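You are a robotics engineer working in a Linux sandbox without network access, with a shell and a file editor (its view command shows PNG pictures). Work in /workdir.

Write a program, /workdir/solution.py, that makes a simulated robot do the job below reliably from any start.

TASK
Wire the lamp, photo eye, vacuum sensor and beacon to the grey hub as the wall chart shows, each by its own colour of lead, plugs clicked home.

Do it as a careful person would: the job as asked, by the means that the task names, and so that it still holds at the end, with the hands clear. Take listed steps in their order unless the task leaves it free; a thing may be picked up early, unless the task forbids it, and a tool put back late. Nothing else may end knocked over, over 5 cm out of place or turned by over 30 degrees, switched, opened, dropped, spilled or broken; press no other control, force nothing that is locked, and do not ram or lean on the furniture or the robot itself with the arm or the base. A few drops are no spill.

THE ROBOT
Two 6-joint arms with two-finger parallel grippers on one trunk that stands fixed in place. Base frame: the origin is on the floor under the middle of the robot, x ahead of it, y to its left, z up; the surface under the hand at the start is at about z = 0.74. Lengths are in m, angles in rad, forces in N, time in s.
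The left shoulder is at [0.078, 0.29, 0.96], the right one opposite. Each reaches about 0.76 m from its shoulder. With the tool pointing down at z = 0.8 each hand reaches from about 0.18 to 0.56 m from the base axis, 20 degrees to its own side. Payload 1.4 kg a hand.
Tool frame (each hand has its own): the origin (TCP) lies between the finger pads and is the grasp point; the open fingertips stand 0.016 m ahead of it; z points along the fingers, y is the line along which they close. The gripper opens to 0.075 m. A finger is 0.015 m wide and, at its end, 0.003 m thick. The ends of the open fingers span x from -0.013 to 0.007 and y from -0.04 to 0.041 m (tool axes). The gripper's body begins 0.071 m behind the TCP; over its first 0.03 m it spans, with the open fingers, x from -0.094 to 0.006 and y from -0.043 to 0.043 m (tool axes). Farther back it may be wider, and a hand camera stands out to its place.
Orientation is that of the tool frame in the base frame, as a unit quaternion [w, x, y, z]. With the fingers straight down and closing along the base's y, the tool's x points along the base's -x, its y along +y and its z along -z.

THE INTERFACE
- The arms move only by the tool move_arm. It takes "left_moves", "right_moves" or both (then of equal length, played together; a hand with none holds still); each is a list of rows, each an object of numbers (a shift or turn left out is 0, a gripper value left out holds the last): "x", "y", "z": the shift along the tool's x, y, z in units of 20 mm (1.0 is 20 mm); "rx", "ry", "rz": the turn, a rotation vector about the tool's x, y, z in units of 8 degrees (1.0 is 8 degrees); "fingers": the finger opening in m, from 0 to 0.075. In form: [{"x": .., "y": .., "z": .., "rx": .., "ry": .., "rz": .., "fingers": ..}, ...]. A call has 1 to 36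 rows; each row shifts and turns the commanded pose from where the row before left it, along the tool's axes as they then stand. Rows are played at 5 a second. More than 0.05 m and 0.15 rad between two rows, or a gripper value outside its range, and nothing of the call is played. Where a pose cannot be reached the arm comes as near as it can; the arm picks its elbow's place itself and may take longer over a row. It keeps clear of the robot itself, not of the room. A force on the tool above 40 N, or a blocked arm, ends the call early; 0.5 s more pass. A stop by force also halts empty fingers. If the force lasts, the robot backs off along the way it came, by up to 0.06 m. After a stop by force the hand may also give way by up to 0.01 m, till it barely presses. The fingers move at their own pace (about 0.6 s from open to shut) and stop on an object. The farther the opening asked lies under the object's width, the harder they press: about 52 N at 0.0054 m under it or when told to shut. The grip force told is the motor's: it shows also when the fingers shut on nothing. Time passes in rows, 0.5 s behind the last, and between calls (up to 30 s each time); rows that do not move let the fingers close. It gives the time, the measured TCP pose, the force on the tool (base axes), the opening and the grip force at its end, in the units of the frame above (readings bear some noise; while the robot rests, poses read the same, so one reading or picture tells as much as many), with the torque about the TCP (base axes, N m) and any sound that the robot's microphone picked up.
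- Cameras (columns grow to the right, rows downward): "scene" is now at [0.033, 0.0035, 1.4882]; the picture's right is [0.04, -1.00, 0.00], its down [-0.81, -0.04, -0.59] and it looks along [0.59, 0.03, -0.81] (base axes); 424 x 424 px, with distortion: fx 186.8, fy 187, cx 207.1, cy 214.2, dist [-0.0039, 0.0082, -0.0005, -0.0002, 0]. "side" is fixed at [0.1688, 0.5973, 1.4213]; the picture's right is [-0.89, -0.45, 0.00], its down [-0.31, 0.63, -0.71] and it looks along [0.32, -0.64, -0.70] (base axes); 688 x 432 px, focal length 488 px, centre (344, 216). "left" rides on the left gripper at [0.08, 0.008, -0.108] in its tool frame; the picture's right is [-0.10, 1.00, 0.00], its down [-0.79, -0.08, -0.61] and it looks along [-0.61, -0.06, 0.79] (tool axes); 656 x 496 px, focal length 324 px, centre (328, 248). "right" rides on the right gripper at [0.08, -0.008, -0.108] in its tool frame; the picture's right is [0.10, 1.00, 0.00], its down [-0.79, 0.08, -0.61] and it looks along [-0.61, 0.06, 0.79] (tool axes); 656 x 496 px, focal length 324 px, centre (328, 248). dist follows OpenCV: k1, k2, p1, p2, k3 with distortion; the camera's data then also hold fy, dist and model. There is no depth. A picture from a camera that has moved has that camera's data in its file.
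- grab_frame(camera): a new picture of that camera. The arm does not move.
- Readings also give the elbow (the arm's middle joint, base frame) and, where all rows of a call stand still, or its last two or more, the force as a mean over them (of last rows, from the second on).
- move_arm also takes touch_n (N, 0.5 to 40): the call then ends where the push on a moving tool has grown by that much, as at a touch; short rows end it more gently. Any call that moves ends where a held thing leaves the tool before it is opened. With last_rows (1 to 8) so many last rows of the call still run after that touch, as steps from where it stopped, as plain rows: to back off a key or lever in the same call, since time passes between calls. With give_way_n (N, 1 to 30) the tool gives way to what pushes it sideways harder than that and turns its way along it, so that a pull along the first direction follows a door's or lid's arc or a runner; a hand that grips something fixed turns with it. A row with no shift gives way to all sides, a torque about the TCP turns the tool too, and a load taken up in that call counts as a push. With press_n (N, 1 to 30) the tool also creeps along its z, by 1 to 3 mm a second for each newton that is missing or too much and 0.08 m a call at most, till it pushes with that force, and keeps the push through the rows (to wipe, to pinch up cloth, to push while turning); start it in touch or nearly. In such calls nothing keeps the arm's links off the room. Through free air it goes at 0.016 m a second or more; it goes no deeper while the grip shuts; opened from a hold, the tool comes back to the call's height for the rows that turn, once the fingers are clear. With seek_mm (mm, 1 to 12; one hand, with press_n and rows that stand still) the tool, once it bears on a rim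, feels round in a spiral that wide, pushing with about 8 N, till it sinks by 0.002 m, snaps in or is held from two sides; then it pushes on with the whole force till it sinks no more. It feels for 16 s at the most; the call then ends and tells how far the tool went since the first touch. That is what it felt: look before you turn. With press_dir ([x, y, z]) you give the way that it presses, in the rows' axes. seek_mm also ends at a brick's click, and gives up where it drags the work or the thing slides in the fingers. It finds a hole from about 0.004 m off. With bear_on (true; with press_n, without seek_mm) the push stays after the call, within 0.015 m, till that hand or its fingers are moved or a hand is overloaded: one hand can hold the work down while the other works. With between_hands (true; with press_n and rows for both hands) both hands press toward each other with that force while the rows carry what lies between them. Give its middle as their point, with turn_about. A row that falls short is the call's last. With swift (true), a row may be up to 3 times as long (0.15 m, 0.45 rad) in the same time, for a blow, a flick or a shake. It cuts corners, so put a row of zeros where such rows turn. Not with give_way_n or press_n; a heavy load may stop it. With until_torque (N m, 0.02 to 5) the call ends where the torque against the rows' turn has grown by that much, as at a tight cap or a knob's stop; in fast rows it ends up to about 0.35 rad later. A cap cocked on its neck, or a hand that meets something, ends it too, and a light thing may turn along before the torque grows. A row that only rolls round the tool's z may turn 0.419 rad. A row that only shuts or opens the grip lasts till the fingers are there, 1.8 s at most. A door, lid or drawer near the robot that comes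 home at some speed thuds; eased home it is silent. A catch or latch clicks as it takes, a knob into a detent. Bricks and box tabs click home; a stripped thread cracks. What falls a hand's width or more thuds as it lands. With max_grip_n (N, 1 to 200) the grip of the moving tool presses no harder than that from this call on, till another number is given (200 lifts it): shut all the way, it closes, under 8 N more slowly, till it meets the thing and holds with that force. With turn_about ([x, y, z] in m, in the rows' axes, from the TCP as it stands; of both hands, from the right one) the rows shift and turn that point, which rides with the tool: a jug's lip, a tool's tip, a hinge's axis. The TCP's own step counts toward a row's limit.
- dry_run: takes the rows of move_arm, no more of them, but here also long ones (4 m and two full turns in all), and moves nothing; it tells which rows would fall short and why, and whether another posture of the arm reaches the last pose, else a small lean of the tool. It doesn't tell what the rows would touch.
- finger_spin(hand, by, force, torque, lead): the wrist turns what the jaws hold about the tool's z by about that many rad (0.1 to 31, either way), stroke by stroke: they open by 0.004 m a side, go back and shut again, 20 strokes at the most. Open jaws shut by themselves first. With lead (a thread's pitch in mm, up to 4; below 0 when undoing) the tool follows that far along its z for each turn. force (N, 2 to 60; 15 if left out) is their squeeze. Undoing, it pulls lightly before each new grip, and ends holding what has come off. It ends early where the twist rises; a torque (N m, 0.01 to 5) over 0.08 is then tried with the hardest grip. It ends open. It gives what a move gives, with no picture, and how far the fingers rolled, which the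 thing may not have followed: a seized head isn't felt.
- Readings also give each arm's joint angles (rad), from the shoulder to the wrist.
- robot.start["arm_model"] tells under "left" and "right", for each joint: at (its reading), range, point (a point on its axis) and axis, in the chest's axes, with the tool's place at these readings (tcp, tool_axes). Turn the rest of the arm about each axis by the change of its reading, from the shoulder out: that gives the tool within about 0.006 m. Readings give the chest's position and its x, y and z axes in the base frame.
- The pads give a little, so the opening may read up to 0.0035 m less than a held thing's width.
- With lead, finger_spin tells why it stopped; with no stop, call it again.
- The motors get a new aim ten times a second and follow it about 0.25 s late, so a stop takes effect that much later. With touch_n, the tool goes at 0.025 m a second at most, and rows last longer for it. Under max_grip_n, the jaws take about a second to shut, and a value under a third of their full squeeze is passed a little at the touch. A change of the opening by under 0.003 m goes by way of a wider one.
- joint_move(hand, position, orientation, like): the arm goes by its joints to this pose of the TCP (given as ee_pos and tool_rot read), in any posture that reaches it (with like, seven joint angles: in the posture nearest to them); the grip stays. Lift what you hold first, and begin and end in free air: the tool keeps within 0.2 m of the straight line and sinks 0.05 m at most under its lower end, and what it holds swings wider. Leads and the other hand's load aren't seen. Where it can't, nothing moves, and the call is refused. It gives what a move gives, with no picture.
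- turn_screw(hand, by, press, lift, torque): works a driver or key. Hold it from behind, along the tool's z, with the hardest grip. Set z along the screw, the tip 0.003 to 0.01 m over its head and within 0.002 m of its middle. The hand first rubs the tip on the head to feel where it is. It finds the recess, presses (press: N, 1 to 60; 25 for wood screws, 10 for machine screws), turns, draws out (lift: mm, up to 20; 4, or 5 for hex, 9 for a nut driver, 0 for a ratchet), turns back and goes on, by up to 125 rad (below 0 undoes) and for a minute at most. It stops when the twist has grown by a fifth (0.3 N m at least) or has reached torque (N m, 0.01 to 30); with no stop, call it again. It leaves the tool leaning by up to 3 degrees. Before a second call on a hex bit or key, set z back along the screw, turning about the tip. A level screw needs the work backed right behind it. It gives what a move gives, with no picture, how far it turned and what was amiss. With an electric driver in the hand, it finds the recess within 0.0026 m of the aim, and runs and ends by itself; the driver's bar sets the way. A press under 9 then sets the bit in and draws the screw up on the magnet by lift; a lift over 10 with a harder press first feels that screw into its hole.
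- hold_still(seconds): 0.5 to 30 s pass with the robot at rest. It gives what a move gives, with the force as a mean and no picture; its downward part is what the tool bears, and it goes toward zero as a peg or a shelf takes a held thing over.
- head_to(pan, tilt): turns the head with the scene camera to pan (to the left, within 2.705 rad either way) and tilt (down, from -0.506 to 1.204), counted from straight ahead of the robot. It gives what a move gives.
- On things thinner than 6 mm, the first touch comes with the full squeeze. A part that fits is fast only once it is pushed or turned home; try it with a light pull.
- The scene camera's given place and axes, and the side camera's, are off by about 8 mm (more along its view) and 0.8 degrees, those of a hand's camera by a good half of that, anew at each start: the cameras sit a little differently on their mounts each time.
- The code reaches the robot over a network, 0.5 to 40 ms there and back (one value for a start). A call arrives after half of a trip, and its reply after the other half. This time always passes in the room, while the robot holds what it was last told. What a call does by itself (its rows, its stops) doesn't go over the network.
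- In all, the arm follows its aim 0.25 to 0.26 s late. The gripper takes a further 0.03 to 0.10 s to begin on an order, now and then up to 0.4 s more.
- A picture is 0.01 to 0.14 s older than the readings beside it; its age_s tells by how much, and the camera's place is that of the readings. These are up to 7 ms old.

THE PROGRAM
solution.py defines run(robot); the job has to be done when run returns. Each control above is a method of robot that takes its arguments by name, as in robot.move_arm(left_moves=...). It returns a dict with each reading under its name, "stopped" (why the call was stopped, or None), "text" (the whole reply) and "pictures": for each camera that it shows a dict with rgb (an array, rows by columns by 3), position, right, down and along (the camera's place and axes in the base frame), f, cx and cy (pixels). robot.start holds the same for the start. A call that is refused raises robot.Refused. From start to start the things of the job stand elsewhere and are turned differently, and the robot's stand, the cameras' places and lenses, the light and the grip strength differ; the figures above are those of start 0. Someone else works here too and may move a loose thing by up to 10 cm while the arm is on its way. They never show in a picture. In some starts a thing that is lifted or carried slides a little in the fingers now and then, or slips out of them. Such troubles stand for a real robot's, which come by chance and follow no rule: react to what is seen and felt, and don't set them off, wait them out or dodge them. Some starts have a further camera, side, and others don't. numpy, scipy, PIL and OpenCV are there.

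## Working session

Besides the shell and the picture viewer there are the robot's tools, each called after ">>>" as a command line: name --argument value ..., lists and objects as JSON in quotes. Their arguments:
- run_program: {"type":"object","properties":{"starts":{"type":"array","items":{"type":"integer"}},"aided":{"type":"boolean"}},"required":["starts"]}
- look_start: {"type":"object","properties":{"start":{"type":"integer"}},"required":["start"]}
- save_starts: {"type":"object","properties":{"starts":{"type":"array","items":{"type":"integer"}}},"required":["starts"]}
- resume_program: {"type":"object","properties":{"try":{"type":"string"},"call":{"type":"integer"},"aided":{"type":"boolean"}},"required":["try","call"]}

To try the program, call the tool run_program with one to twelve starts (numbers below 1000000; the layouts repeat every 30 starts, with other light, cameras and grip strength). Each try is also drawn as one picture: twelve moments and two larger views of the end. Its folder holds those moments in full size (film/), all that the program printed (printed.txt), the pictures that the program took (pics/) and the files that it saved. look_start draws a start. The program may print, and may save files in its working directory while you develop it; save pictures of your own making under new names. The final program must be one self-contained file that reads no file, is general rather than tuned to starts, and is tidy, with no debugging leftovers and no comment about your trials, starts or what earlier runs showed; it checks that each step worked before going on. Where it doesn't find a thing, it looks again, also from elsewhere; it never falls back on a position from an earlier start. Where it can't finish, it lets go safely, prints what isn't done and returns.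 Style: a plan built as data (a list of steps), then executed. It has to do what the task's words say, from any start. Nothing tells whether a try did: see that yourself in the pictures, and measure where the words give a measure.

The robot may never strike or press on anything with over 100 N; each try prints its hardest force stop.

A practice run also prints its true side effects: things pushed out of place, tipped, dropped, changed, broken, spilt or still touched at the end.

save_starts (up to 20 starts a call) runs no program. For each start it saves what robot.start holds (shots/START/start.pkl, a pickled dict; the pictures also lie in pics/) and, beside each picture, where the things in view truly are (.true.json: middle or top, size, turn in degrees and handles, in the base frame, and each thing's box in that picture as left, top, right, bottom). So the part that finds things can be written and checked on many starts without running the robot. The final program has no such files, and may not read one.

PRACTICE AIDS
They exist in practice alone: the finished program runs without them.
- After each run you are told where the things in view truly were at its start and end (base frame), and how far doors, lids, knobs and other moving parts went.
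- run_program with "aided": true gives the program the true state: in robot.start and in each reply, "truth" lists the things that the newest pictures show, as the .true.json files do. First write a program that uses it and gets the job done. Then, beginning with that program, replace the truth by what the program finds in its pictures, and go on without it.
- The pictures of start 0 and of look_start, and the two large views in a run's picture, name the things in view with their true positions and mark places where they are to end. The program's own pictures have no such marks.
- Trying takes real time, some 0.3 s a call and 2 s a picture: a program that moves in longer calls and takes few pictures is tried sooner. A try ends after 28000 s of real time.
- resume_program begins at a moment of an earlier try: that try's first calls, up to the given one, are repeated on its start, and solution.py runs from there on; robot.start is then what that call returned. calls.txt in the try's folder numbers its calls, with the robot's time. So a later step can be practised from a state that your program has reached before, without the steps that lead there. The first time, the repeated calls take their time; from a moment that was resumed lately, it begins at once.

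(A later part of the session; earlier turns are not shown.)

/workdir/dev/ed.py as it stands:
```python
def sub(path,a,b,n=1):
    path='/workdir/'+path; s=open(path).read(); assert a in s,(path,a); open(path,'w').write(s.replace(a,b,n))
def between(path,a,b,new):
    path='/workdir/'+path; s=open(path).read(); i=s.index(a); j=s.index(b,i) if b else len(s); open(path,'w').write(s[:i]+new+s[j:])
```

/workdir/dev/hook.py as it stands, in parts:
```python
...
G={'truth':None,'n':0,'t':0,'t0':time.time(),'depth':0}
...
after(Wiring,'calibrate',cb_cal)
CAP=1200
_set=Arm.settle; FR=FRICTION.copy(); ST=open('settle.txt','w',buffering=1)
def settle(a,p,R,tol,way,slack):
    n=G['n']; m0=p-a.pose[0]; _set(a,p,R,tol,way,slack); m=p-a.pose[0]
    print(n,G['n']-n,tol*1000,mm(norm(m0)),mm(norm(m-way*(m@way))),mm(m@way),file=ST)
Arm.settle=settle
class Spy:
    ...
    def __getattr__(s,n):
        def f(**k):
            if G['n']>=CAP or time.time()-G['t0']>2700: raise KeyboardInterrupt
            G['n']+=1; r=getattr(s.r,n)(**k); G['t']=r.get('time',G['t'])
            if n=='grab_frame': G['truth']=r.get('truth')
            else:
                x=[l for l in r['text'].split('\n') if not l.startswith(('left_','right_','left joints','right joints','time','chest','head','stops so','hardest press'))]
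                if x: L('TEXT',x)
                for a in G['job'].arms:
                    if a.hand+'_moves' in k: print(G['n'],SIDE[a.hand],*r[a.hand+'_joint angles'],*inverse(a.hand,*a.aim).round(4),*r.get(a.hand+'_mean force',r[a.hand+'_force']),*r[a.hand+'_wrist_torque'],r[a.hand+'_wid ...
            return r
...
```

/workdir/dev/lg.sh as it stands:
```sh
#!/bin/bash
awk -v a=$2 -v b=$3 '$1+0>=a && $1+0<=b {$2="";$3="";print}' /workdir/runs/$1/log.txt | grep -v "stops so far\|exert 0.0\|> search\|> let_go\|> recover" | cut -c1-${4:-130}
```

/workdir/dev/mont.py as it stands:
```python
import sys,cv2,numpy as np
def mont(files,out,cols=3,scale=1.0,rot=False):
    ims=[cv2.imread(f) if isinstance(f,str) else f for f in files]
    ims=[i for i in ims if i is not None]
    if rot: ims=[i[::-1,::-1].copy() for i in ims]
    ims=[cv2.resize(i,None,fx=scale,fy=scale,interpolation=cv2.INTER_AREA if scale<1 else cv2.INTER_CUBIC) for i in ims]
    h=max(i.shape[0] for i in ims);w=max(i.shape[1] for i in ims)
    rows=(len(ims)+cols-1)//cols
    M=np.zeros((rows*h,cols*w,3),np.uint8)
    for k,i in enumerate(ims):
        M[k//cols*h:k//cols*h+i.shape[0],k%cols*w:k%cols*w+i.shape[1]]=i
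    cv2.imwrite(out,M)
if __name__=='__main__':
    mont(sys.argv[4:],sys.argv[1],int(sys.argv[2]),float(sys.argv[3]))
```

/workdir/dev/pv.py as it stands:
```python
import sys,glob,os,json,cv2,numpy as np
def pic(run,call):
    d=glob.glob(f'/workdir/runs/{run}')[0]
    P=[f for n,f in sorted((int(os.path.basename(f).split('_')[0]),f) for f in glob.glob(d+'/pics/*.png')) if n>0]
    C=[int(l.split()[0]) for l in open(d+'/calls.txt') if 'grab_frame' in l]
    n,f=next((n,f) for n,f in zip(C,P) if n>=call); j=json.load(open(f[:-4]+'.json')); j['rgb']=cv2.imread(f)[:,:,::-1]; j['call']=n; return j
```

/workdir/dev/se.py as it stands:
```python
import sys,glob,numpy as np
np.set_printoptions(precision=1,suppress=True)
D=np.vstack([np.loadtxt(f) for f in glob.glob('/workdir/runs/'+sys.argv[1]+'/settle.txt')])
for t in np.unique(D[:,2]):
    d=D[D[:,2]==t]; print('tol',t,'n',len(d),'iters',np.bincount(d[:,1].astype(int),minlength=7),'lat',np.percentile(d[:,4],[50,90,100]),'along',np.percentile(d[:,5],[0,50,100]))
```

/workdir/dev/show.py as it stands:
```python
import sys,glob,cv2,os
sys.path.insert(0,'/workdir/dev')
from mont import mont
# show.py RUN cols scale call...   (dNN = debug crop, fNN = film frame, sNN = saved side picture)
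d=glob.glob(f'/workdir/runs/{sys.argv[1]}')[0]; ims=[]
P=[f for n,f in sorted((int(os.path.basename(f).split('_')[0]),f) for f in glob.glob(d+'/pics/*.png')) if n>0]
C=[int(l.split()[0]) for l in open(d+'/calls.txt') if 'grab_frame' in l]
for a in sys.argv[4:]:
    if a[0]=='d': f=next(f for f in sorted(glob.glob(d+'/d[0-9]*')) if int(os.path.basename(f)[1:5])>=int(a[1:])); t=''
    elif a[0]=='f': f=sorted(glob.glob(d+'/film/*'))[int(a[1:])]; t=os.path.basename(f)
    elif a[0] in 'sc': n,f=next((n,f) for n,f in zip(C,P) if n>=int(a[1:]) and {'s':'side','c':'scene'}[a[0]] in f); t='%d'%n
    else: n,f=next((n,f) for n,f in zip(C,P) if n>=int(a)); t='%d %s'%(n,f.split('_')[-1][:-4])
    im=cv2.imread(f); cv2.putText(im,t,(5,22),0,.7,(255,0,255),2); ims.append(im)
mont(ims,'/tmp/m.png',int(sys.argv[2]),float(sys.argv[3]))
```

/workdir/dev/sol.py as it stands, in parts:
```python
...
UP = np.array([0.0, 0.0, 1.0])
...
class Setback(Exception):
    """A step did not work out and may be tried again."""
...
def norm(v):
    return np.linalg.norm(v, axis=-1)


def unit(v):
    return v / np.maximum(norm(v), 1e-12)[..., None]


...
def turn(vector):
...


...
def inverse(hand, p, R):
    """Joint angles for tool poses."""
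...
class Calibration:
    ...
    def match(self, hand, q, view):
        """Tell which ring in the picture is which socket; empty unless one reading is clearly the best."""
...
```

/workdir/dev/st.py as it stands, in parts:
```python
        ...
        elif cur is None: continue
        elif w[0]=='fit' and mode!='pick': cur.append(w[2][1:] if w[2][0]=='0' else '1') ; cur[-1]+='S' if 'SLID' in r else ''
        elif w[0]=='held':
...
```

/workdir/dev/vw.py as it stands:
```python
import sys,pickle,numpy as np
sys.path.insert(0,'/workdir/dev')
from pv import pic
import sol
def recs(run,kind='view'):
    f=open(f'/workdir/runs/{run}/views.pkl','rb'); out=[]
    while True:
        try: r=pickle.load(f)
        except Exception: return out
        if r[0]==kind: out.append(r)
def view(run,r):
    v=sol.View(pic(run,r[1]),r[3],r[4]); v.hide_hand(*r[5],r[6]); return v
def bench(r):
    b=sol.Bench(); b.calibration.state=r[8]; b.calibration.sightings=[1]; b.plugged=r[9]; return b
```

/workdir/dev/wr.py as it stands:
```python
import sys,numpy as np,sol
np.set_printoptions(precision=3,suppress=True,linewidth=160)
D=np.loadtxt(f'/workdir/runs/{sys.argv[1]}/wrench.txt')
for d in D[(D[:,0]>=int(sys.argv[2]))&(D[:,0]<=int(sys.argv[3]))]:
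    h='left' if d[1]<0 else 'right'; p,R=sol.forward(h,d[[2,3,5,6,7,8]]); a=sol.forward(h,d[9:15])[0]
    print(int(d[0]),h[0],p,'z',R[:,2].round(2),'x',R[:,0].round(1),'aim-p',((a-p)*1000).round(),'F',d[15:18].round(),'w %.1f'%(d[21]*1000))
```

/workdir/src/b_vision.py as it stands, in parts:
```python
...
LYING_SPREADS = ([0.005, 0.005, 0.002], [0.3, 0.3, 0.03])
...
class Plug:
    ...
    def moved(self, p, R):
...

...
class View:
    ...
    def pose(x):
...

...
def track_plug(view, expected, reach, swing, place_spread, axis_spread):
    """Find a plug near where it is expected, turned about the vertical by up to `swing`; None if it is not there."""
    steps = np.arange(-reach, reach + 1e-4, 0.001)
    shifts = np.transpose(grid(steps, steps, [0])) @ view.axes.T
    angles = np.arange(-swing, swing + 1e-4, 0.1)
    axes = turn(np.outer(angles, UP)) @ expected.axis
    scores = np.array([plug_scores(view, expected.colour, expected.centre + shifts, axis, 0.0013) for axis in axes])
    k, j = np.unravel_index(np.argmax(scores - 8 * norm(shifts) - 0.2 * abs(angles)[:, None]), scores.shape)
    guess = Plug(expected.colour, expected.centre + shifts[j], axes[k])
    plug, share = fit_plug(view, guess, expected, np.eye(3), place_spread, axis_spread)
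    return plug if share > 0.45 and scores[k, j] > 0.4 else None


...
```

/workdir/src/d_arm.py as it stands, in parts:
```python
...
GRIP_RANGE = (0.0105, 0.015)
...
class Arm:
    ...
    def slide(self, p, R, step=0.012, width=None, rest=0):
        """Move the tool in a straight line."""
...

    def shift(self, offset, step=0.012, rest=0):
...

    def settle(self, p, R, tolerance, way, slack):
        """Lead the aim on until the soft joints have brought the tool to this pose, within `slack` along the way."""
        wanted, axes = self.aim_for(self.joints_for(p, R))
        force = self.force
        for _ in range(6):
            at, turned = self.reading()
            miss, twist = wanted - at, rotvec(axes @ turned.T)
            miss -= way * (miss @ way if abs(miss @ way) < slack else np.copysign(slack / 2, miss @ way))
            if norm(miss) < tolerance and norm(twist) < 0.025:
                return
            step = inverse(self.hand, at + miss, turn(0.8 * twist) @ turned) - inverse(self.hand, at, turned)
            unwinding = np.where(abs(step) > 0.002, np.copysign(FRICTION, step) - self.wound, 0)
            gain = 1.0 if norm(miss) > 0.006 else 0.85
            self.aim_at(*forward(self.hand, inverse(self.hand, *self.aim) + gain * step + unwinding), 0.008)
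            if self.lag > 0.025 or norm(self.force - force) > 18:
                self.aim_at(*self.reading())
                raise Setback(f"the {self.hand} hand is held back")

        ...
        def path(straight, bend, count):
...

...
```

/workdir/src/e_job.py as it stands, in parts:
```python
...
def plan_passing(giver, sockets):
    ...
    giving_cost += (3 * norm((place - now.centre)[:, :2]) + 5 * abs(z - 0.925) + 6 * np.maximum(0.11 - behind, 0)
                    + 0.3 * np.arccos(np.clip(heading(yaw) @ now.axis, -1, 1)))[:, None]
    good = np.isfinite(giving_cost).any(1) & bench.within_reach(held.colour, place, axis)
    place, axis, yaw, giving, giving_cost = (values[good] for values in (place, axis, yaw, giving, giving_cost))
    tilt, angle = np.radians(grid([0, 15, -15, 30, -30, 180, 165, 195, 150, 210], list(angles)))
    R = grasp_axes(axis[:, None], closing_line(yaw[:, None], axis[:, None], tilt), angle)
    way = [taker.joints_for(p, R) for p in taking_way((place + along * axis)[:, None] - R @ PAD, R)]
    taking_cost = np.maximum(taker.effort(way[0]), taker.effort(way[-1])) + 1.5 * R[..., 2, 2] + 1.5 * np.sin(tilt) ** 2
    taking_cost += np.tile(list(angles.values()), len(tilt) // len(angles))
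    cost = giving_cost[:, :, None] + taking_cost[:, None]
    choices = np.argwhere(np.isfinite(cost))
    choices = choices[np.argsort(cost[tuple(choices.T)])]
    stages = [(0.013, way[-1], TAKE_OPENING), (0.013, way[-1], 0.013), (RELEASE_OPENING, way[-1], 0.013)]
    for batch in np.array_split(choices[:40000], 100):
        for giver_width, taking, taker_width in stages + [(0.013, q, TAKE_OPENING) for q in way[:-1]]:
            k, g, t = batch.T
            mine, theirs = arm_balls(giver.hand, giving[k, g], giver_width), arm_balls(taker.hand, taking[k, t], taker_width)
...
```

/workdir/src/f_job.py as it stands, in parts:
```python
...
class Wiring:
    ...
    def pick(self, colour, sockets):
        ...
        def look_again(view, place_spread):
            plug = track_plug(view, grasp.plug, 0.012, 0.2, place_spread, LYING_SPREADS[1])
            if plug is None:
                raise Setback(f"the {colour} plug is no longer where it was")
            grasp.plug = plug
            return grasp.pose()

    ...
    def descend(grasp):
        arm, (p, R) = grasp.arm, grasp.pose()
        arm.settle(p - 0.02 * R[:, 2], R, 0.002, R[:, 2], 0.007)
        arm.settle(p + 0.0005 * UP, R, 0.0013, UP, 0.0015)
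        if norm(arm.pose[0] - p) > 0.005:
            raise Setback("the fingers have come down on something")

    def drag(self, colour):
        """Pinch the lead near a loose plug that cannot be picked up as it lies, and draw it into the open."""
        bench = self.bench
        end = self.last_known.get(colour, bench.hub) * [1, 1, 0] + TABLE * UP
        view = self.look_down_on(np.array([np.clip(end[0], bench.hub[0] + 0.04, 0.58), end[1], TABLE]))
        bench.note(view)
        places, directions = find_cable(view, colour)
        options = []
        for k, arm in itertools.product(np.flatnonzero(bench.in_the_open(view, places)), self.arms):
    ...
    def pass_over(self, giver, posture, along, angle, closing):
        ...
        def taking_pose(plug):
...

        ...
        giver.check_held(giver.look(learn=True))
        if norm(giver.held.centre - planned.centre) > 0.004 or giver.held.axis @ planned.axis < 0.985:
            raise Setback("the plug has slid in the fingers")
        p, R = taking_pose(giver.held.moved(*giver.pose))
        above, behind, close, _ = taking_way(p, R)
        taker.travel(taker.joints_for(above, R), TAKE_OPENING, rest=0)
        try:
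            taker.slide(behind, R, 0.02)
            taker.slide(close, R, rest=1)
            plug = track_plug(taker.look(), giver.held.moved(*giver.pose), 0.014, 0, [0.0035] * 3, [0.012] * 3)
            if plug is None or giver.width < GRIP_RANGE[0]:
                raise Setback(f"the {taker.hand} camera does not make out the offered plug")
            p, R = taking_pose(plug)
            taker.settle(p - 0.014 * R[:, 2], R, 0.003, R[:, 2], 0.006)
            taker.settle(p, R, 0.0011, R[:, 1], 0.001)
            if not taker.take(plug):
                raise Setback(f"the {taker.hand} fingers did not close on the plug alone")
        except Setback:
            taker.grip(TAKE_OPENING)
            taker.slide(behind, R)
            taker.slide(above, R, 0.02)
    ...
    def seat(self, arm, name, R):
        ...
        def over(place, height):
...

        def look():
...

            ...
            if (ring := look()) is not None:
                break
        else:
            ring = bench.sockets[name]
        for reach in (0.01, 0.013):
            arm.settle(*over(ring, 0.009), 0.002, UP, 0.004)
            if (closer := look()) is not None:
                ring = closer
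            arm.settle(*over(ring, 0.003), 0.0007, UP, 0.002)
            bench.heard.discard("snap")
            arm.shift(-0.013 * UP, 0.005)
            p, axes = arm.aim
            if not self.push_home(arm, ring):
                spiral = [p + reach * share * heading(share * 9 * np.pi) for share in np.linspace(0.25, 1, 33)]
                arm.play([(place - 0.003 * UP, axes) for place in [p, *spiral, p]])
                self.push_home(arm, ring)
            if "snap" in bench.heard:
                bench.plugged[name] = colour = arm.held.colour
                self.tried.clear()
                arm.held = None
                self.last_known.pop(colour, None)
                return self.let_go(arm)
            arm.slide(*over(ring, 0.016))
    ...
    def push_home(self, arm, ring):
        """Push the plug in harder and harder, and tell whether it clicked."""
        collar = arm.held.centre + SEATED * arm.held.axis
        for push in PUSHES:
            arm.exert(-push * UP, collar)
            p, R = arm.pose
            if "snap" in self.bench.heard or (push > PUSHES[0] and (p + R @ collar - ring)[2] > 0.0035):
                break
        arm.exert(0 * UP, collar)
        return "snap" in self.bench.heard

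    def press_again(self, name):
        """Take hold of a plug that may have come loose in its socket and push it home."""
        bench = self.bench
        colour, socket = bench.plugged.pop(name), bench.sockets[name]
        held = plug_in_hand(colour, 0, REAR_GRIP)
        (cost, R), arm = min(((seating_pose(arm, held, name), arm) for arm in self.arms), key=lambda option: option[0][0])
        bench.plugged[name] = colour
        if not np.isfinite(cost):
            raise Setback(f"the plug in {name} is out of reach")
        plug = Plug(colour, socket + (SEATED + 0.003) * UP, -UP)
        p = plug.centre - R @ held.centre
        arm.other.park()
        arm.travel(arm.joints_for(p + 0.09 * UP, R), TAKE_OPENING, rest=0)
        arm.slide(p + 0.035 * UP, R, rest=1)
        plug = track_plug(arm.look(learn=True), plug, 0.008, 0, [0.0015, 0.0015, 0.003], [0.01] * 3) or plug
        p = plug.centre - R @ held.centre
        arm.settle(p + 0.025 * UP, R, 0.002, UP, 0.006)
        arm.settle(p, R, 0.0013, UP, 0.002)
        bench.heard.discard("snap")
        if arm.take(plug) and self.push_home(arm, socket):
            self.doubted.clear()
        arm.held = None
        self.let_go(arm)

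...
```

```bash
cd /workdir && awk '$3==1.3' runs/017_start34/settle.txt; dev/lg.sh 017_start34 312 319 120; dev/lg.sh 017_start34 491 516 120 | grep fit;  dev/lg.sh 017_start34 95 135 110 | grep -v SLID; cd dev; python3 wr.py 017_start34 398 404;python3 wr.py 017_start34 78 85;  cd ..; python3 dev/show.py 017_start34 4 0.65 d92 d318 d328 d495 d505 d515 d104 d397
```

```text
78 6 1.3 22.2 2.8 -1.2
147 2 1.3 21.5 0.1 -0.4
166 4 1.3 22.8 0.9 -0.1
209 2 1.3 24.6 0.3 0.5
256 6 1.3 17.8 0.7 -2.2
303 6 1.3 20.2 1.6 -1.0
357 2 1.3 23.1 0.4 0.7
398 6 1.3 22.6 6.9 -1.9
418 6 1.3 20.1 0.5 -2.7
466 2 1.3 19.9 0.6 -1.0
484 2 1.3 22.3 1.0 -0.5
312   fit share 0.56 moved [-0.3 -1.2 1.5] err [-0. 5. -1.] tilt 91/91
312   fit share 0.62 moved [ 0. 0.1 -0. ] err [-2. 2. -3.] tilt 91/91 SLID
312   held left a 111.2 s 18.8 off -0.1 w 12.9
312   > pass_over left [ 0.685 1.053 0.636 0.98 0.78 -0.947] -0.002 0.000 [-0.966 0.259 0. ]
314   fit share 0.50 moved [ 0.4 -0.1 2.1] err [ 2. 6. -1.] tilt 62/62
314   fit share 0.50 moved [0.4 0.3 1. ] err [0. 2. 1.] tilt 66/62 SLID
314   held left a 111.2 s 18.8 off -0.1 w 12.9
318   fit share 0.40 moved [-5. -9.7 1.9] err [-4. -4. -0.] tilt 61/61
491   fit share 0.50 moved [-0.4 -0.1 2. ] err [-2. 8. -2.] tilt 71/70
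491   fit share 0.56 moved [-0.5 0.3 -0.2] err [-2. 6. -1.] tilt 73/70 SLID
495   fit share 0.39 moved [ -0.4 -11. 0.5] err [-3. -3. -2.] tilt 71/70
501   fit share 0.62 moved [-0.6 -0.4 1.7] err [-4. 6. -2.] tilt 70/70
501   fit share 0.69 moved [-0.2 0.1 -0.6] err [-4. 4. -2.] tilt 72/70 SLID
505   fit share 0.39 moved [ 1.5 11.4 4.1] err [-4. 17. 3.] tilt 72/70
511   fit share 0.62 moved [-0.4 -0.4 1.7] err [-4. 6. -1.] tilt 70/70
511   fit share 0.69 moved [-0.3 0.3 -0.5] err [-4. 1. -1.] tilt 72/70 SLID
515   fit share 0.97 moved [ 2.1 -5.2 -2. ] err [-2. 1. -3.] tilt 70/70
101   grip left w 12.6 F [ 0.1 0. -0.3] at [0.439 0.022 0.924] z [ 0.01 -0.89 -0.45]
104   > seat left X3 .
107   fit share 0.81 moved [-0.5 -0.1 -1.4] err [-5. 2. 6.] tilt 1/2
107   held left a -9.1 s -3.5 off -0.9 w 12.6
110   fit share 0.88 moved [-0.6 -0. -1.3] err [-6. 2. 6.] tilt 0/2
110   held left a -9.2 s -3.4 off -0.9 w 12.6
118   exert -11.0 F [ 2. -0.3 11. ] pin [ 2.5 -2.9 11.6] tilt 0.7
119   exert -20.0 F [ 3. -1.1 19.8] pin [ 1.6 -2.5 9.9] tilt 0.6
122   exert -11.0 F [ 3. -1.9 11.3] pin [ 1.6 -3. 11.4] tilt 2.1
123   exert -20.0 F [ 0.1 1.4 18.5] pin [ 1. -2.4 9.9] tilt 2.6
127   fit share 0.88 moved [-0.4 0.1 -1.5] err [-6. 2. 5.] tilt 0/2
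127   held left a -9.2 s -3.6 off -0.7 w 12.6
134   exert -11.0 F [ 0.7 -0.2 8.6] pin [-0.7 -0.1 5.6] tilt 0.1
135   TEXT ['heard: snap']
135   exert -20.0 F [ 1.4 -0.3 18.4] pin [-1.4 0.3 1.3] tilt 0.3
398 l [0.528 0.009 0.78 ] z [ 0.11 -0.28 -0.95] x [-0.2 -0.9  0.2] aim-p [ 0. -3.  4.] F [-0.  0.  2.] w 27.4
399 l [0.528 0.006 0.76 ] z [ 0.1  -0.28 -0.96] x [-0.2 -0.9  0.2] aim-p [ 0.  4. 10.] F [-4.  2.  1.] w 27.4
400 l [0.529 0.005 0.76 ] z [ 0.09 -0.27 -0.96] x [-0.2 -0.9  0.2] aim-p [  2.  -5. -10.] F [-2.  3.  4.] w 27.7
401 l [0.528 0.006 0.759] z [ 0.09 -0.27 -0.96] x [-0.2 -0.9  0.2] aim-p [ 4. -8. -9.] F [-4.  4.  3.] w 27.7
402 l [0.532 0.003 0.76 ] z [ 0.11 -0.28 -0.95] x [-0.2 -0.9  0.2] aim-p [  2.  -8. -10.] F [-0.  2.  0.] w 27.4
403 l [ 0.537 -0.005  0.764] z [ 0.14 -0.3  -0.95] x [-0.2 -0.9  0.3] aim-p [ -2.  -2. -14.] F [ 0.  0. -0.] w 27.4
404 l [ 0.536 -0.001  0.761] z [ 0.14 -0.3  -0.94] x [-0.2 -0.9  0.3] aim-p [-2. -5. -6.] F [-3.  0.  2.] w 27.4
78 r [ 0.427 -0.013  0.777] z [ 0.16  0.32 -0.94] x [-0.3 -0.9 -0.3] aim-p [1. 2. 7.] F [-2. -0.  1.] w 26.9
79 r [ 0.429 -0.009  0.759] z [ 0.15  0.32 -0.94] x [-0.3 -0.9 -0.3] aim-p [-4. -7. 11.] F [-3. -2.  1.] w 26.9
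80 r [ 0.429 -0.007  0.758] z [ 0.15  0.31 -0.94] x [-0.3 -0.9 -0.3] aim-p [ 2.  3. -6.] F [-2. -2.  4.] w 26.9
81 r [ 0.43  -0.008  0.758] z [ 0.15  0.31 -0.94] x [-0.3 -0.9 -0.3] aim-p [ 4.  7. -7.] F [-4. -3.  4.] w 27.2
82 r [ 0.43  -0.007  0.758] z [ 0.15  0.31 -0.94] x [-0.3 -0.9 -0.3] aim-p [ 7.  8. -7.] F [-5. -5.  5.] w 27.2
83 r [ 0.43  -0.007  0.758] z [ 0.15  0.31 -0.94] x [-0.3 -0.9 -0.3] aim-p [ 7. 10. -7.] F [-3. -3.  5.] w 27.2
84 r [ 0.43  -0.007  0.759] z [ 0.15  0.31 -0.94] x [-0.3 -0.9 -0.3] aim-p [ 9. 11. -7.] F [-3. -2.  6.] w 27.2
85 r [0.44  0.002 0.758] z [ 0.18  0.35 -0.92] x [-0.3 -0.9 -0.4] aim-p [ 2.  4. -7.] F [-3. -2.  2.] w 12.9
```

View /tmp/m.png

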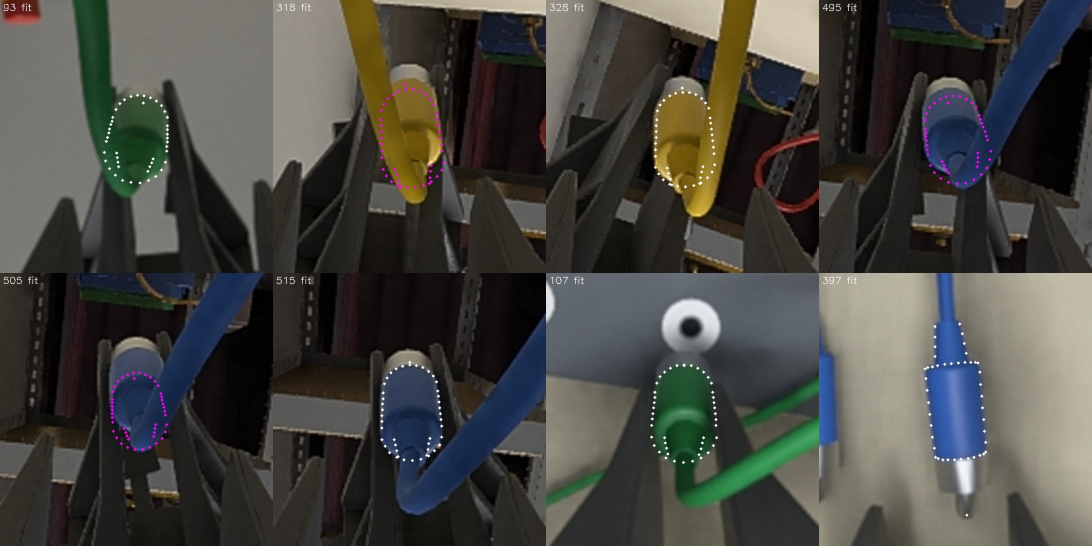

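```bash
cd /workdir && cat > dev/h1.py <<'E'
from vw import *
from sol import *
import re,glob
np.set_printoptions(precision=1,suppress=True,linewidth=200)
for run in sorted(sum(([d.split('/')[-1] for d in glob.glob('/workdir/runs/'+a)] for a in sys.argv[1:]),[])):
    V={r[1]:r for r in recs(run)}; Fi={}
    for r in recs(run,'fit'): Fi.setdefault(r[1],r)
    out='';mode=None
    for l in open(f'/workdir/runs/{run}/log.txt'):
        m=re.match(r'\s*(\d+)\s+(\d+)\s+(\d+)\s+(.*)',l)
        if not m: continue
        n=int(m[1]); w=m[4].split()
        if w[0]=='>' and w[1] in('pick','pass_over','seat'):
            mode=w[1]
            if mode!='seat':
                if '|' in out: print(out[:150])
                out=''
        if w[0]=='fit' and mode=='pass_over' and V[n][6]>0.03:
            f=Fi[n]; ray=unit(f[2]['centre']-V[n][3]); d=(f[3]['centre']-f[2]['centre'])*1000
            out='%s %d %s share %.2f depth %5.1f lat %4.1f camz %4.1f'%(run[9:],n,V[n][2][0],f[4],d@ray,norm(d-ray*(d@ray)),V[n][5][1][2,0])
        if w[0]=='exert' and w[1]!='0.0': out+=(' |' if w[1]=='-11.0' else '')+' %s'%re.findall(r'pin \[(.*?)\]',l)[0].split()[-1]
        if 'snap' in l: out+='*'
    if '|' in out: print(out[:150])
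E
cd dev; python3 h1.py '013*' '017*' | sort -k5,5
```

```text
1 2359 r share 0.45 depth  -3.9 lat  5.1 camz -0.8 | 7.6* 1.8
1 230 r share 0.49 depth   0.1 lat 10.3 camz -0.9 | 3.2 2.1 1. | 2.6 1.4 0.1 | 2. 0.8 -10.5 | -9.3 -12.7 -16.5 | -14. -16.2 -16.9 | -14.2 -16.3 -16.8 
10 662 r share 0.51 depth  -2.4 lat  1.0 camz -0.8 | 4.4* -1.
1 2472 r share 0.58 depth  -2.2 lat  1.7 camz -0.6 | 12.6 10.6* | 4.6
1 2425 r share 0.61 depth  -2.6 lat  4.4 camz -0.8 | 4.5 1.5* -3.2
13 697 r share 0.63 depth  -3.5 lat  1.5 camz -0.9 | 9.4 9.2 | 9.6 9.2 | 7.6* 2.4
34 328 r share 0.63 depth  -5.2 lat  3.5 camz -0.9 | 5.2* -1.1
34 93 l share 0.64 depth  -9.4 lat  4.1 camz -0.9 | 11.6 9.9 | 11.4 9.9 | 5.6* 1.3
0 640 l share 0.70 depth  -2.7 lat  2.5 camz -0.9 | 6.1* 0.
13 430 l share 0.71 depth  -4.0 lat  3.3 camz -0.9 | 3.5* -2.4
0 549 r share 0.74 depth  -4.4 lat  3.2 camz -0.9 | 4.1* -1.2
1 401 l share 0.74 depth  -2.2 lat  3.9 camz -0.6 | 3.1* -2.9
0 223 l share 0.77 depth   0.3 lat  3.1 camz  0.8 | 12.3 10.8 | 12.4 11.2 | 12.1 10.9 | 12.6 11.4 | 11.8 10.7 | 11.9 10.7
1 2313 r share 0.79 depth  -1.6 lat  3.4 camz -0.7 | 0.9* -5.2
34 220 l share 0.79 depth  -8.9 lat  4.1 camz -0.8 | 4.1* -2.3
0 424 l share 0.82 depth  -2.4 lat  2.0 camz -0.9 | 7. 6. | 2.* -2.6
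10 264 r share 0.82 depth  -7.1 lat  3.6 camz -1.0 | 8.5 7. | 8.8 7.2 | 8.6 7.4* | 0.3
1 179 l share 0.83 depth  -2.0 lat  4.5 camz -0.5 | 5. 0.9* -1.5
1 96 l share 0.83 depth  -0.3 lat  3.5 camz -0.9 | 5.* -1.5
34 179 r share 0.83 depth  -9.1 lat  2.1 camz -0.7 | 7.* 2.1
34 368 l share 0.83 depth  -1.4 lat  4.7 camz -0.7 | 3.1* -2.6
1 444 r share 0.86 depth   0.9 lat  5.3 camz -0.8 | 4.7 2.2 -0.1 | 6.5 4. | 6.5 4.3 | 6.5 4.1 | 6.7 4.2 | 6. 3.6 | 6.3 4. | 6.6 4.2 | 6.9 4.2
10 212 l share 0.86 depth  -3.6 lat  3.7 camz -0.9 | 2.2* -3.9
13 553 r share 0.86 depth  -3.2 lat  1.6 camz -0.8 | 9.3 8.8 | 3.4* -0.5
0 480 r share 0.91 depth   2.2 lat  3.8 camz  0.9 | 1.5* -3.3
0 683 r share 0.91 depth  -3.5 lat  2.1 camz -0.8 | 2.2* -3.3
10 586 r share 0.92 depth -12.4 lat  2.3 camz -0.9 | 4.* -1.
13 355 r share 0.92 depth  -1.2 lat  3.7 camz -0.9 | 7.5 5.4 | 7.6 5.4* | -1.
1 616 r share 0.94 depth  -0.0 lat  2.7 camz -0.7 | 4.9 3.2 3.2
34 271 l share 0.94 depth  -2.7 lat  4.2 camz -0.8 | 3.2* -3.
0 374 l share 0.97 depth   0.3 lat  4.9 camz  0.8 | 3.8* -1.4
10 383 l share 0.97 depth  -1.6 lat  4.3 camz -0.8 | 4. 2.5 0.9*
10 91 r share 0.97 depth  -1.7 lat  2.9 camz -0.7 | 8.8 6.7 | 3.2* -3.3
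13 651 r share 0.97 depth   1.6 lat  2.3 camz  0.8 | 2.9* -2.5
34 515 r share 0.97 depth  -5.5 lat  2.1 camz -0.9 | 7.1* 2.3
0 157 r share 1.00 depth   1.4 lat  1.2 camz  0.5 | 1.3* -5.6
0 97 r share 1.00 depth   3.8 lat  3.3 camz  0.8 | 3.* -2.6
10 425 r share 1.00 depth  -1.6 lat  1.7 camz -0.9 | 3.* -2.
10 520 l share 1.00 depth  -5.7 lat  2.0 camz -0.9 | 1.* -4.6
13 115 l share 1.00 depth   2.1 lat  2.2 camz  0.8 | 2.3* -3.9
13 1316 l share 1.00 depth   1.6 lat  2.8 camz  0.7 | 4.1* -1.4
13 177 l share 1.00 depth   0.4 lat  2.0 camz  0.7 | 2.* -3.3
13 224 r share 1.00 depth   1.9 lat  1.4 camz  0.8 | 7.1 6.2 | 2.6* -2.5
34 433 r share 1.00 depth   0.7 lat  3.4 camz  0.8 | 3.9* -1.5
 | 6.9 5.6 | 2.4* -2.6
```

```bash
cd /workdir && python3 - <<'E'
import sys; sys.path.insert(0,'dev')
from ed import sub,between
D='src/d_arm.py'; F='src/f_job.py'; J='src/e_job.py'
sub(D,'tolerance, way, slack):','tolerance, way, slack, steps=6):')
sub(D,'''        for _ in range(6):
            at, turned''','''        for _ in range(steps):
            at, turned''')
between(F,'        arm.settle(p - 0.02 * R','    def drag(','''        arm.settle(p - 0.02 * R[:, 2], R, 0.002, R[:, 2], 0.007)
        arm.settle(p + 0.0055 * UP, R, 0.0013, UP, 0.002)
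        arm.settle(p + 0.0005 * UP, R, 0.001, UP, 0.001, steps=1)
        if arm.pose[0][2] - p[2] > 0.003:
            arm.shift(-0.005 * UP)
        if norm(arm.pose[0] - p) > 0.006:
            raise Setback("the fingers have come down on something")

''')
between(F,'            taker.slide(close, R, rest=1)','            p, R = taking_pose(plug)','''            best, plug = 0, None
            for aside in (0, 1, -1):
                taker.slide(close + 0.009 * aside * R[:, 1], R @ turn([0.14 * aside, 0, 0]), rest=1)
                found, share = track_plug(taker.look(), giver.held.moved(*giver.pose), 0.014, 0, [0.002] * 3, [0.012] * 3)
                if share > best:
                    best, plug = share, found
                if best > 0.78:
                    break
            if best < 0.45 or giver.width < GRIP_RANGE[0]:
                raise Setback(f"the {taker.hand} camera does not make out the offered plug")
''')
V='src/b_vision.py'
sub(V,'''    """Find a plug near where it is expected, turned about the vertical by up to `swing`; None if it is not there."""''','''    """Find a plug near where it is expected, turned about the vertical by up to `swing`, and tell how well it fits."""''')
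sub(V,"    return plug if share > 0.45 and scores[k, j] > 0.4 else None","    return plug, share * (scores[k, j] > 0.4)")
sub(F,'''            plug = track_plug(view, grasp.plug, 0.012, 0.2, place_spread, LYING_SPREADS[1])
            if plug is None:''','''            plug, share = track_plug(view, grasp.plug, 0.012, 0.2, place_spread, LYING_SPREADS[1])
            if share < 0.45:''')
sub(F,'''        plug = track_plug(arm.look(learn=True), plug, 0.008, 0, [0.0015, 0.0015, 0.003], [0.01] * 3) or plug
''','''        found, share = track_plug(arm.look(learn=True), plug, 0.008, 0, [0.0015, 0.0015, 0.003], [0.01] * 3)
        plug = found if share > 0.6 else plug
''')
sub(F,'''            arm.settle(*over(ring, 0.003), 0.0007, UP, 0.002)
            bench.heard.discard("snap")
            arm.shift(-0.013 * UP, 0.005)
''','''            bench.heard.discard("snap")
            arm.settle(*over(ring, 0.004), 0.0007, UP, 0.002)
            arm.settle(*over(ring, -0.004), 0.001, UP, 0.002, steps=3)
''')
sub(F,'(place - 0.003 * UP, axes)','(place - 0.002 * UP, axes)')
sub(F,'[2] > 0.0035)','[2] > 0.005)')
sub(J,"    taking_cost += np.tile(list(angles.values()), len(tilt) // len(angles))","    taking_cost += np.tile(list(angles.values()), len(tilt) // len(angles)) - 0.25 * R[..., 2, 0]")
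H='dev/hook.py'
sub(H,'''def settle(a,p,R,tol,way,slack):
    n=G['n']; m0=p-a.pose[0]; _set(a,p,R,tol,way,slack); m=p-a.pose[0]
    print(n,G['n']-n,tol*1000,''','''def settle(a,p,R,tol,way,slack,steps=6):
    n=G['n']; m0=p-a.pose[0]; _set(a,p,R,tol,way,slack,steps); m=p-a.pose[0]
    print(n,G['n']-n,tol*1000+(steps%6)*10,''')
sub(H,"*inverse(a.hand,*a.aim).round(4)","*inverse(a.hand,*endaim(a,k[a.hand+'_moves'])).round(4)")
sub(H,"CAP=1200","""def endaim(a,rows):
    p,R=a.aim
    for r in rows: p=p+R@np.array([r[c] for c in 'xyz'])*.02; R=R@turn(np.array([r['r'+c] for c in 'xyz'])*np.radians(8))
    return p,R
CAP=1200""")
sub('dev/st.py',"elif w[0]=='fit' and mode!='pick':","elif w[0]=='fit' and mode!='pick' and 'SLID' not in r:")
E
dev/build.sh dev/hook.py; cd dev; python3 t3.py | head -3
```

```text
[0.28 0.35 0.98]
[ 0.0087  0.0008 -0.0102]
[ 0.0087 -0.1992 -0.0103] 0.0
```

>>> run_program --starts '[47,58]' --aided true

```text
start 47: the program ran to its end; ended at 1047 s after 793 calls; force stops 0; side effects: yellow lead is still touched; picture: runs/018_start47/film.png
truly, at the start (base frame, m): yellow lead middle [0.291, -0.187, 0.742]; yellow plug middle [0.341, -0.064, 0.747], turned -27.0 degrees; yellow plug middle [0.301, -0.05, 0.747], turned -76.0 degrees; red lead middle [0.317, 0.305, 0.742]; red plug middle [0.343, 0.172, 0.747], turned 23.0 degrees; red plug middle [0.3, 0.173, 0.747], turned 28.0 degrees; green lead middle [0.345, 0.178, 0.743]; green plug middle [0.33, 0.039, 0.747], turned -10.0 degrees; green plug middle [0.293, 0.059, 0.747], turned -9.0 degrees; blue lead middle [0.444, -0.15, 0.742]; blue plug middle [0.453, -0.015, 0.747], turned -8.0 degrees; blue plug middle [0.411, -0.019, 0.747], turned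 -164.0 degrees
truly, at the end (base frame, m): yellow lead middle [0.149, 0.202, 0.864]; yellow plug middle [0.225, 0.255, 0.798], turned -110.0 degrees; yellow plug middle [0.225, 0.145, 0.788], turned -45.0 degrees; red lead middle [0.23, 0.192, 0.83]; red plug middle [0.224, 0.095, 0.789], turned -57.0 degrees; red plug middle [0.225, 0.368, 0.797], turned 103.0 degrees; green lead middle [0.219, -0.052, 0.827]; green plug middle [0.225, 0.044, 0.788], turned 74.0 degrees; green plug middle [0.225, -0.236, 0.787], turned -174.0 degrees; blue lead middle [0.209, -0.114, 0.829]; blue plug middle [0.225, -0.12, 0.792], turned -13.0 degrees; blue plug middle [0.225, -0.005, 0.788], turned -31.0 degrees

start 58: the program ran to its end; ended at 886 s after 639 calls; force stops 0; side effects: none; picture: runs/018_start58/film.png
truly, at the start (base frame, m): yellow lead middle [0.498, -0.274, 0.742]; yellow plug middle [0.537, -0.144, 0.747], turned -25.0 degrees; yellow plug middle [0.495, -0.139, 0.747], turned -110.0 degrees; red lead middle [0.5, 0.125, 0.742]; red plug middle [0.535, -0.005, 0.747], turned 166.0 degrees; red plug middle [0.493, -0.01, 0.747], turned 24.0 degrees; green lead middle [0.591, 0.262, 0.742]; green plug middle [0.596, 0.128, 0.747], turned 166.0 degrees; green plug middle [0.554, 0.133, 0.747], turned 16.0 degrees; blue lead middle [0.669, -0.132, 0.742]; blue plug middle [0.618, -0.007, 0.747], turned 18.0 degrees; blue plug middle [0.582, -0.029, 0.747], turned -138.0 degrees
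truly, at the end (base frame, m): yellow lead middle [0.345, 0.095, 0.854]; yellow plug middle [0.425, 0.155, 0.796], turned -124.0 degrees; yellow plug middle [0.425, 0.045, 0.788], turned -5.0 degrees; red lead middle [0.377, 0.132, 0.846]; red plug middle [0.425, -0.005, 0.788], turned 48.0 degrees; red plug middle [0.425, 0.27, 0.796], turned -75.0 degrees; green lead middle [0.386, -0.203, 0.852]; green plug middle [0.425, -0.338, 0.786], turned 128.0 degrees; green plug middle [0.425, -0.055, 0.788], turned 60.0 degrees; blue lead middle [0.345, -0.164, 0.843]; blue plug middle [0.425, -0.105, 0.788], turned 19.0 degrees; blue plug middle [0.425, -0.22, 0.792], turned 94.0 degrees
```

```bash
cd /workdir; python3 dev/sm.py '018*'; python3 dev/st.py '018*'; python3 dev/se.py '018*'
```

```text
018_start47 
  61 red: Pr125 H SlX2.* Pr111 !120:[right hand is held back] P DRAGl-110/s0.0 P DRAG !159:[red lead offers no hold] Pr111 !167:[right hand is held back] P DRAGl-110/s0.0 Pr90/s-6.0 DOWN Pr111 H Sllam...* 
  289 green: Pr-120 H SlX3.* Pl-105 !347:[fingers did not close on green plug alone] Pr-120/s14.5 !362:[fingers did not close on green plug alone] Pr-120 !376:[fingers did not close on green plug alone] Pl-90/s3.0 DOWN P DRAGl90/s0.0 !402:[left hand is held back] P DRAGl-90/s0.0 P DRAG !443:[green lead offers no hold] P DRAGl-90/s0.0 !447:[left hand is held back] P DRAGl-90/s0.0 Pr90/s-6.0 !484:[right hand is held back] P DRAGl90/s0.0 Pl-90 H Srbea.* 
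  561 yellow: Pr-105 H SlX1.* Pl-70/s3.0 DOWN Pr-105 H Sleye...* 
  687 blue: Pr-105 H SlX4.* Pl-90 H Srvac.* I 
  END 793 calls 1047s real 1590s missing [] 
018_start58 
  65 red: Pr-105 H SlX2.* Pr-105 !120:[red plug is no longer where it was] Pr-90 H Sllam.* 
  182 yellow: Pr-105 H SlX1.* Pr-70/s-6.0 DOWN Pr-90 H Sleye.* 
  292 blue: Pl125 !299:[blue plug is no longer where it was] Pl125 !308:[blue plug is no longer where it was] Pl125 !317:[blue plug is no longer where it was] Pl125/s14.5 !326:[blue plug is no longer where it was] Pr-90/s14.5 H SlX4 !362:[plug has turned in fingers] DOWN Pl-90 !375:[fingers have come down on something] P !392:[blue plug is no longer where it was] Pl-70/s-6.0 !398:[blue plug is no longer where it was] Pl-90/s14.5 H SrX4.* Pl-90 H Srvac.* 
  505 green: Pl-90 H SrX3.* Pl-70/s-6.0 DOWN Pl-90 H Srbea.* I 
  END 639 calls 886s real 1033s missing [] 
47 61 (126 15 4) | H .75 .73 .79 | SlX2 .81 (-16 -6 -1) .81 v *
47 225 (110 16 3) | H .56 (110 16 1) 1 | Sllam 1 (-0 -2 0) 1 v v 1 v *
47 289 (-122 18 0) | H 1 .64 .94 | SlX3 .56 (-17 -4 -0) .75 v *
47 517 (-90 15 -2) | H .97 .88 | Srbea .62 (-16 -4 0) .62 v *
47 561 (-103 17 -1) | H 1 .17 .89 | SlX1 .76 (-29 -3 0) .95 (-29 -1 -0) .71 (-29 -3 0) 1 (-29 -1 -0) v *
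47 626 (-102 17 -3) | H 1 .97 | Sleye .88 (-27 -2 1) .61 (-30 -3 2) v v .50 v *
47 687 (-104 18 -1) | H 1 .28 .86 | SlX4 .80 (-28 -2 -1) .80 .80 .80 v *
47 735 (-89 17 -2) | H 1 .67 .94 | Srvac .62 (-16 -3 1) .62 v *
58 65 (-103 16 -3) | H 1 .82 | SlX2 .88 (-9 -5 -1) .88 v *
58 122 (-89 14 -2) | H 1 .64 .94 | Sllam 1 (-1 -6 2) 1 v *
58 182 (-104 16 -3) | H .94 1 | SlX1 1 (-1 -5 -1) 1 1 v *
58 249 (-84 17 -1) | H .97 .89 | Sleye 1 (0 -2 -1) 1 v *
58 328 (-89 15 -2) | H 1 .89 | SlX4 .56 (1 0 -1) ! | D
58 400 (-89 14 -4) | H 1 .71 .97 | SrX4 1 (0 -4 1) 1 v *
58 456 (-89 19 -5) | H 1 1 | Srvac 1 (-0 -2 1) 1 v *
58 505 (-89 18 -2) | H 1 1 | SrX3 .94 (-1 -2 5) .94 v *
58 583 (-89 17 -3) | H 1 .89 | Srbea 1 (-1 -4 2) 1 v *
tol 0.7 n 18 iters [0 2 4 3 2 0 7] lat [0.6 1.7 2.7] along [-1.9 -0.1  2.1]
tol 1.1 n 17 iters [ 0  2 10  1  1  1  2] lat [0.8 1.2 2.2] along [-0.8  0.3  0.8]
tol 1.3 n 31 iters [ 0  6 10  8  0  0  7] lat [0.9 1.7 2.8] along [-3.1  0.   4.8]
tol 2.0 n 53 iters [ 0 37 11  4  0  1  0] lat [1.  1.7 2. ] along [-3.   1.8  4.5]
tol 3.0 n 17 iters [0 8 8 0 0 0 1] lat [1.4 2.8 3.1] along [1.1 3.  4.4]
tol 11.0 n 31 iters [ 0 31  0  0  0  0  0] lat [1.3 3.  4.3] along [-7.  -2.7 -0.6]
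tol 31.0 n 18 iters [ 0  0  3 15  0  0  0] lat [0.7 1.4 2.5] along [-3.9 -2.3 -0.5]
```

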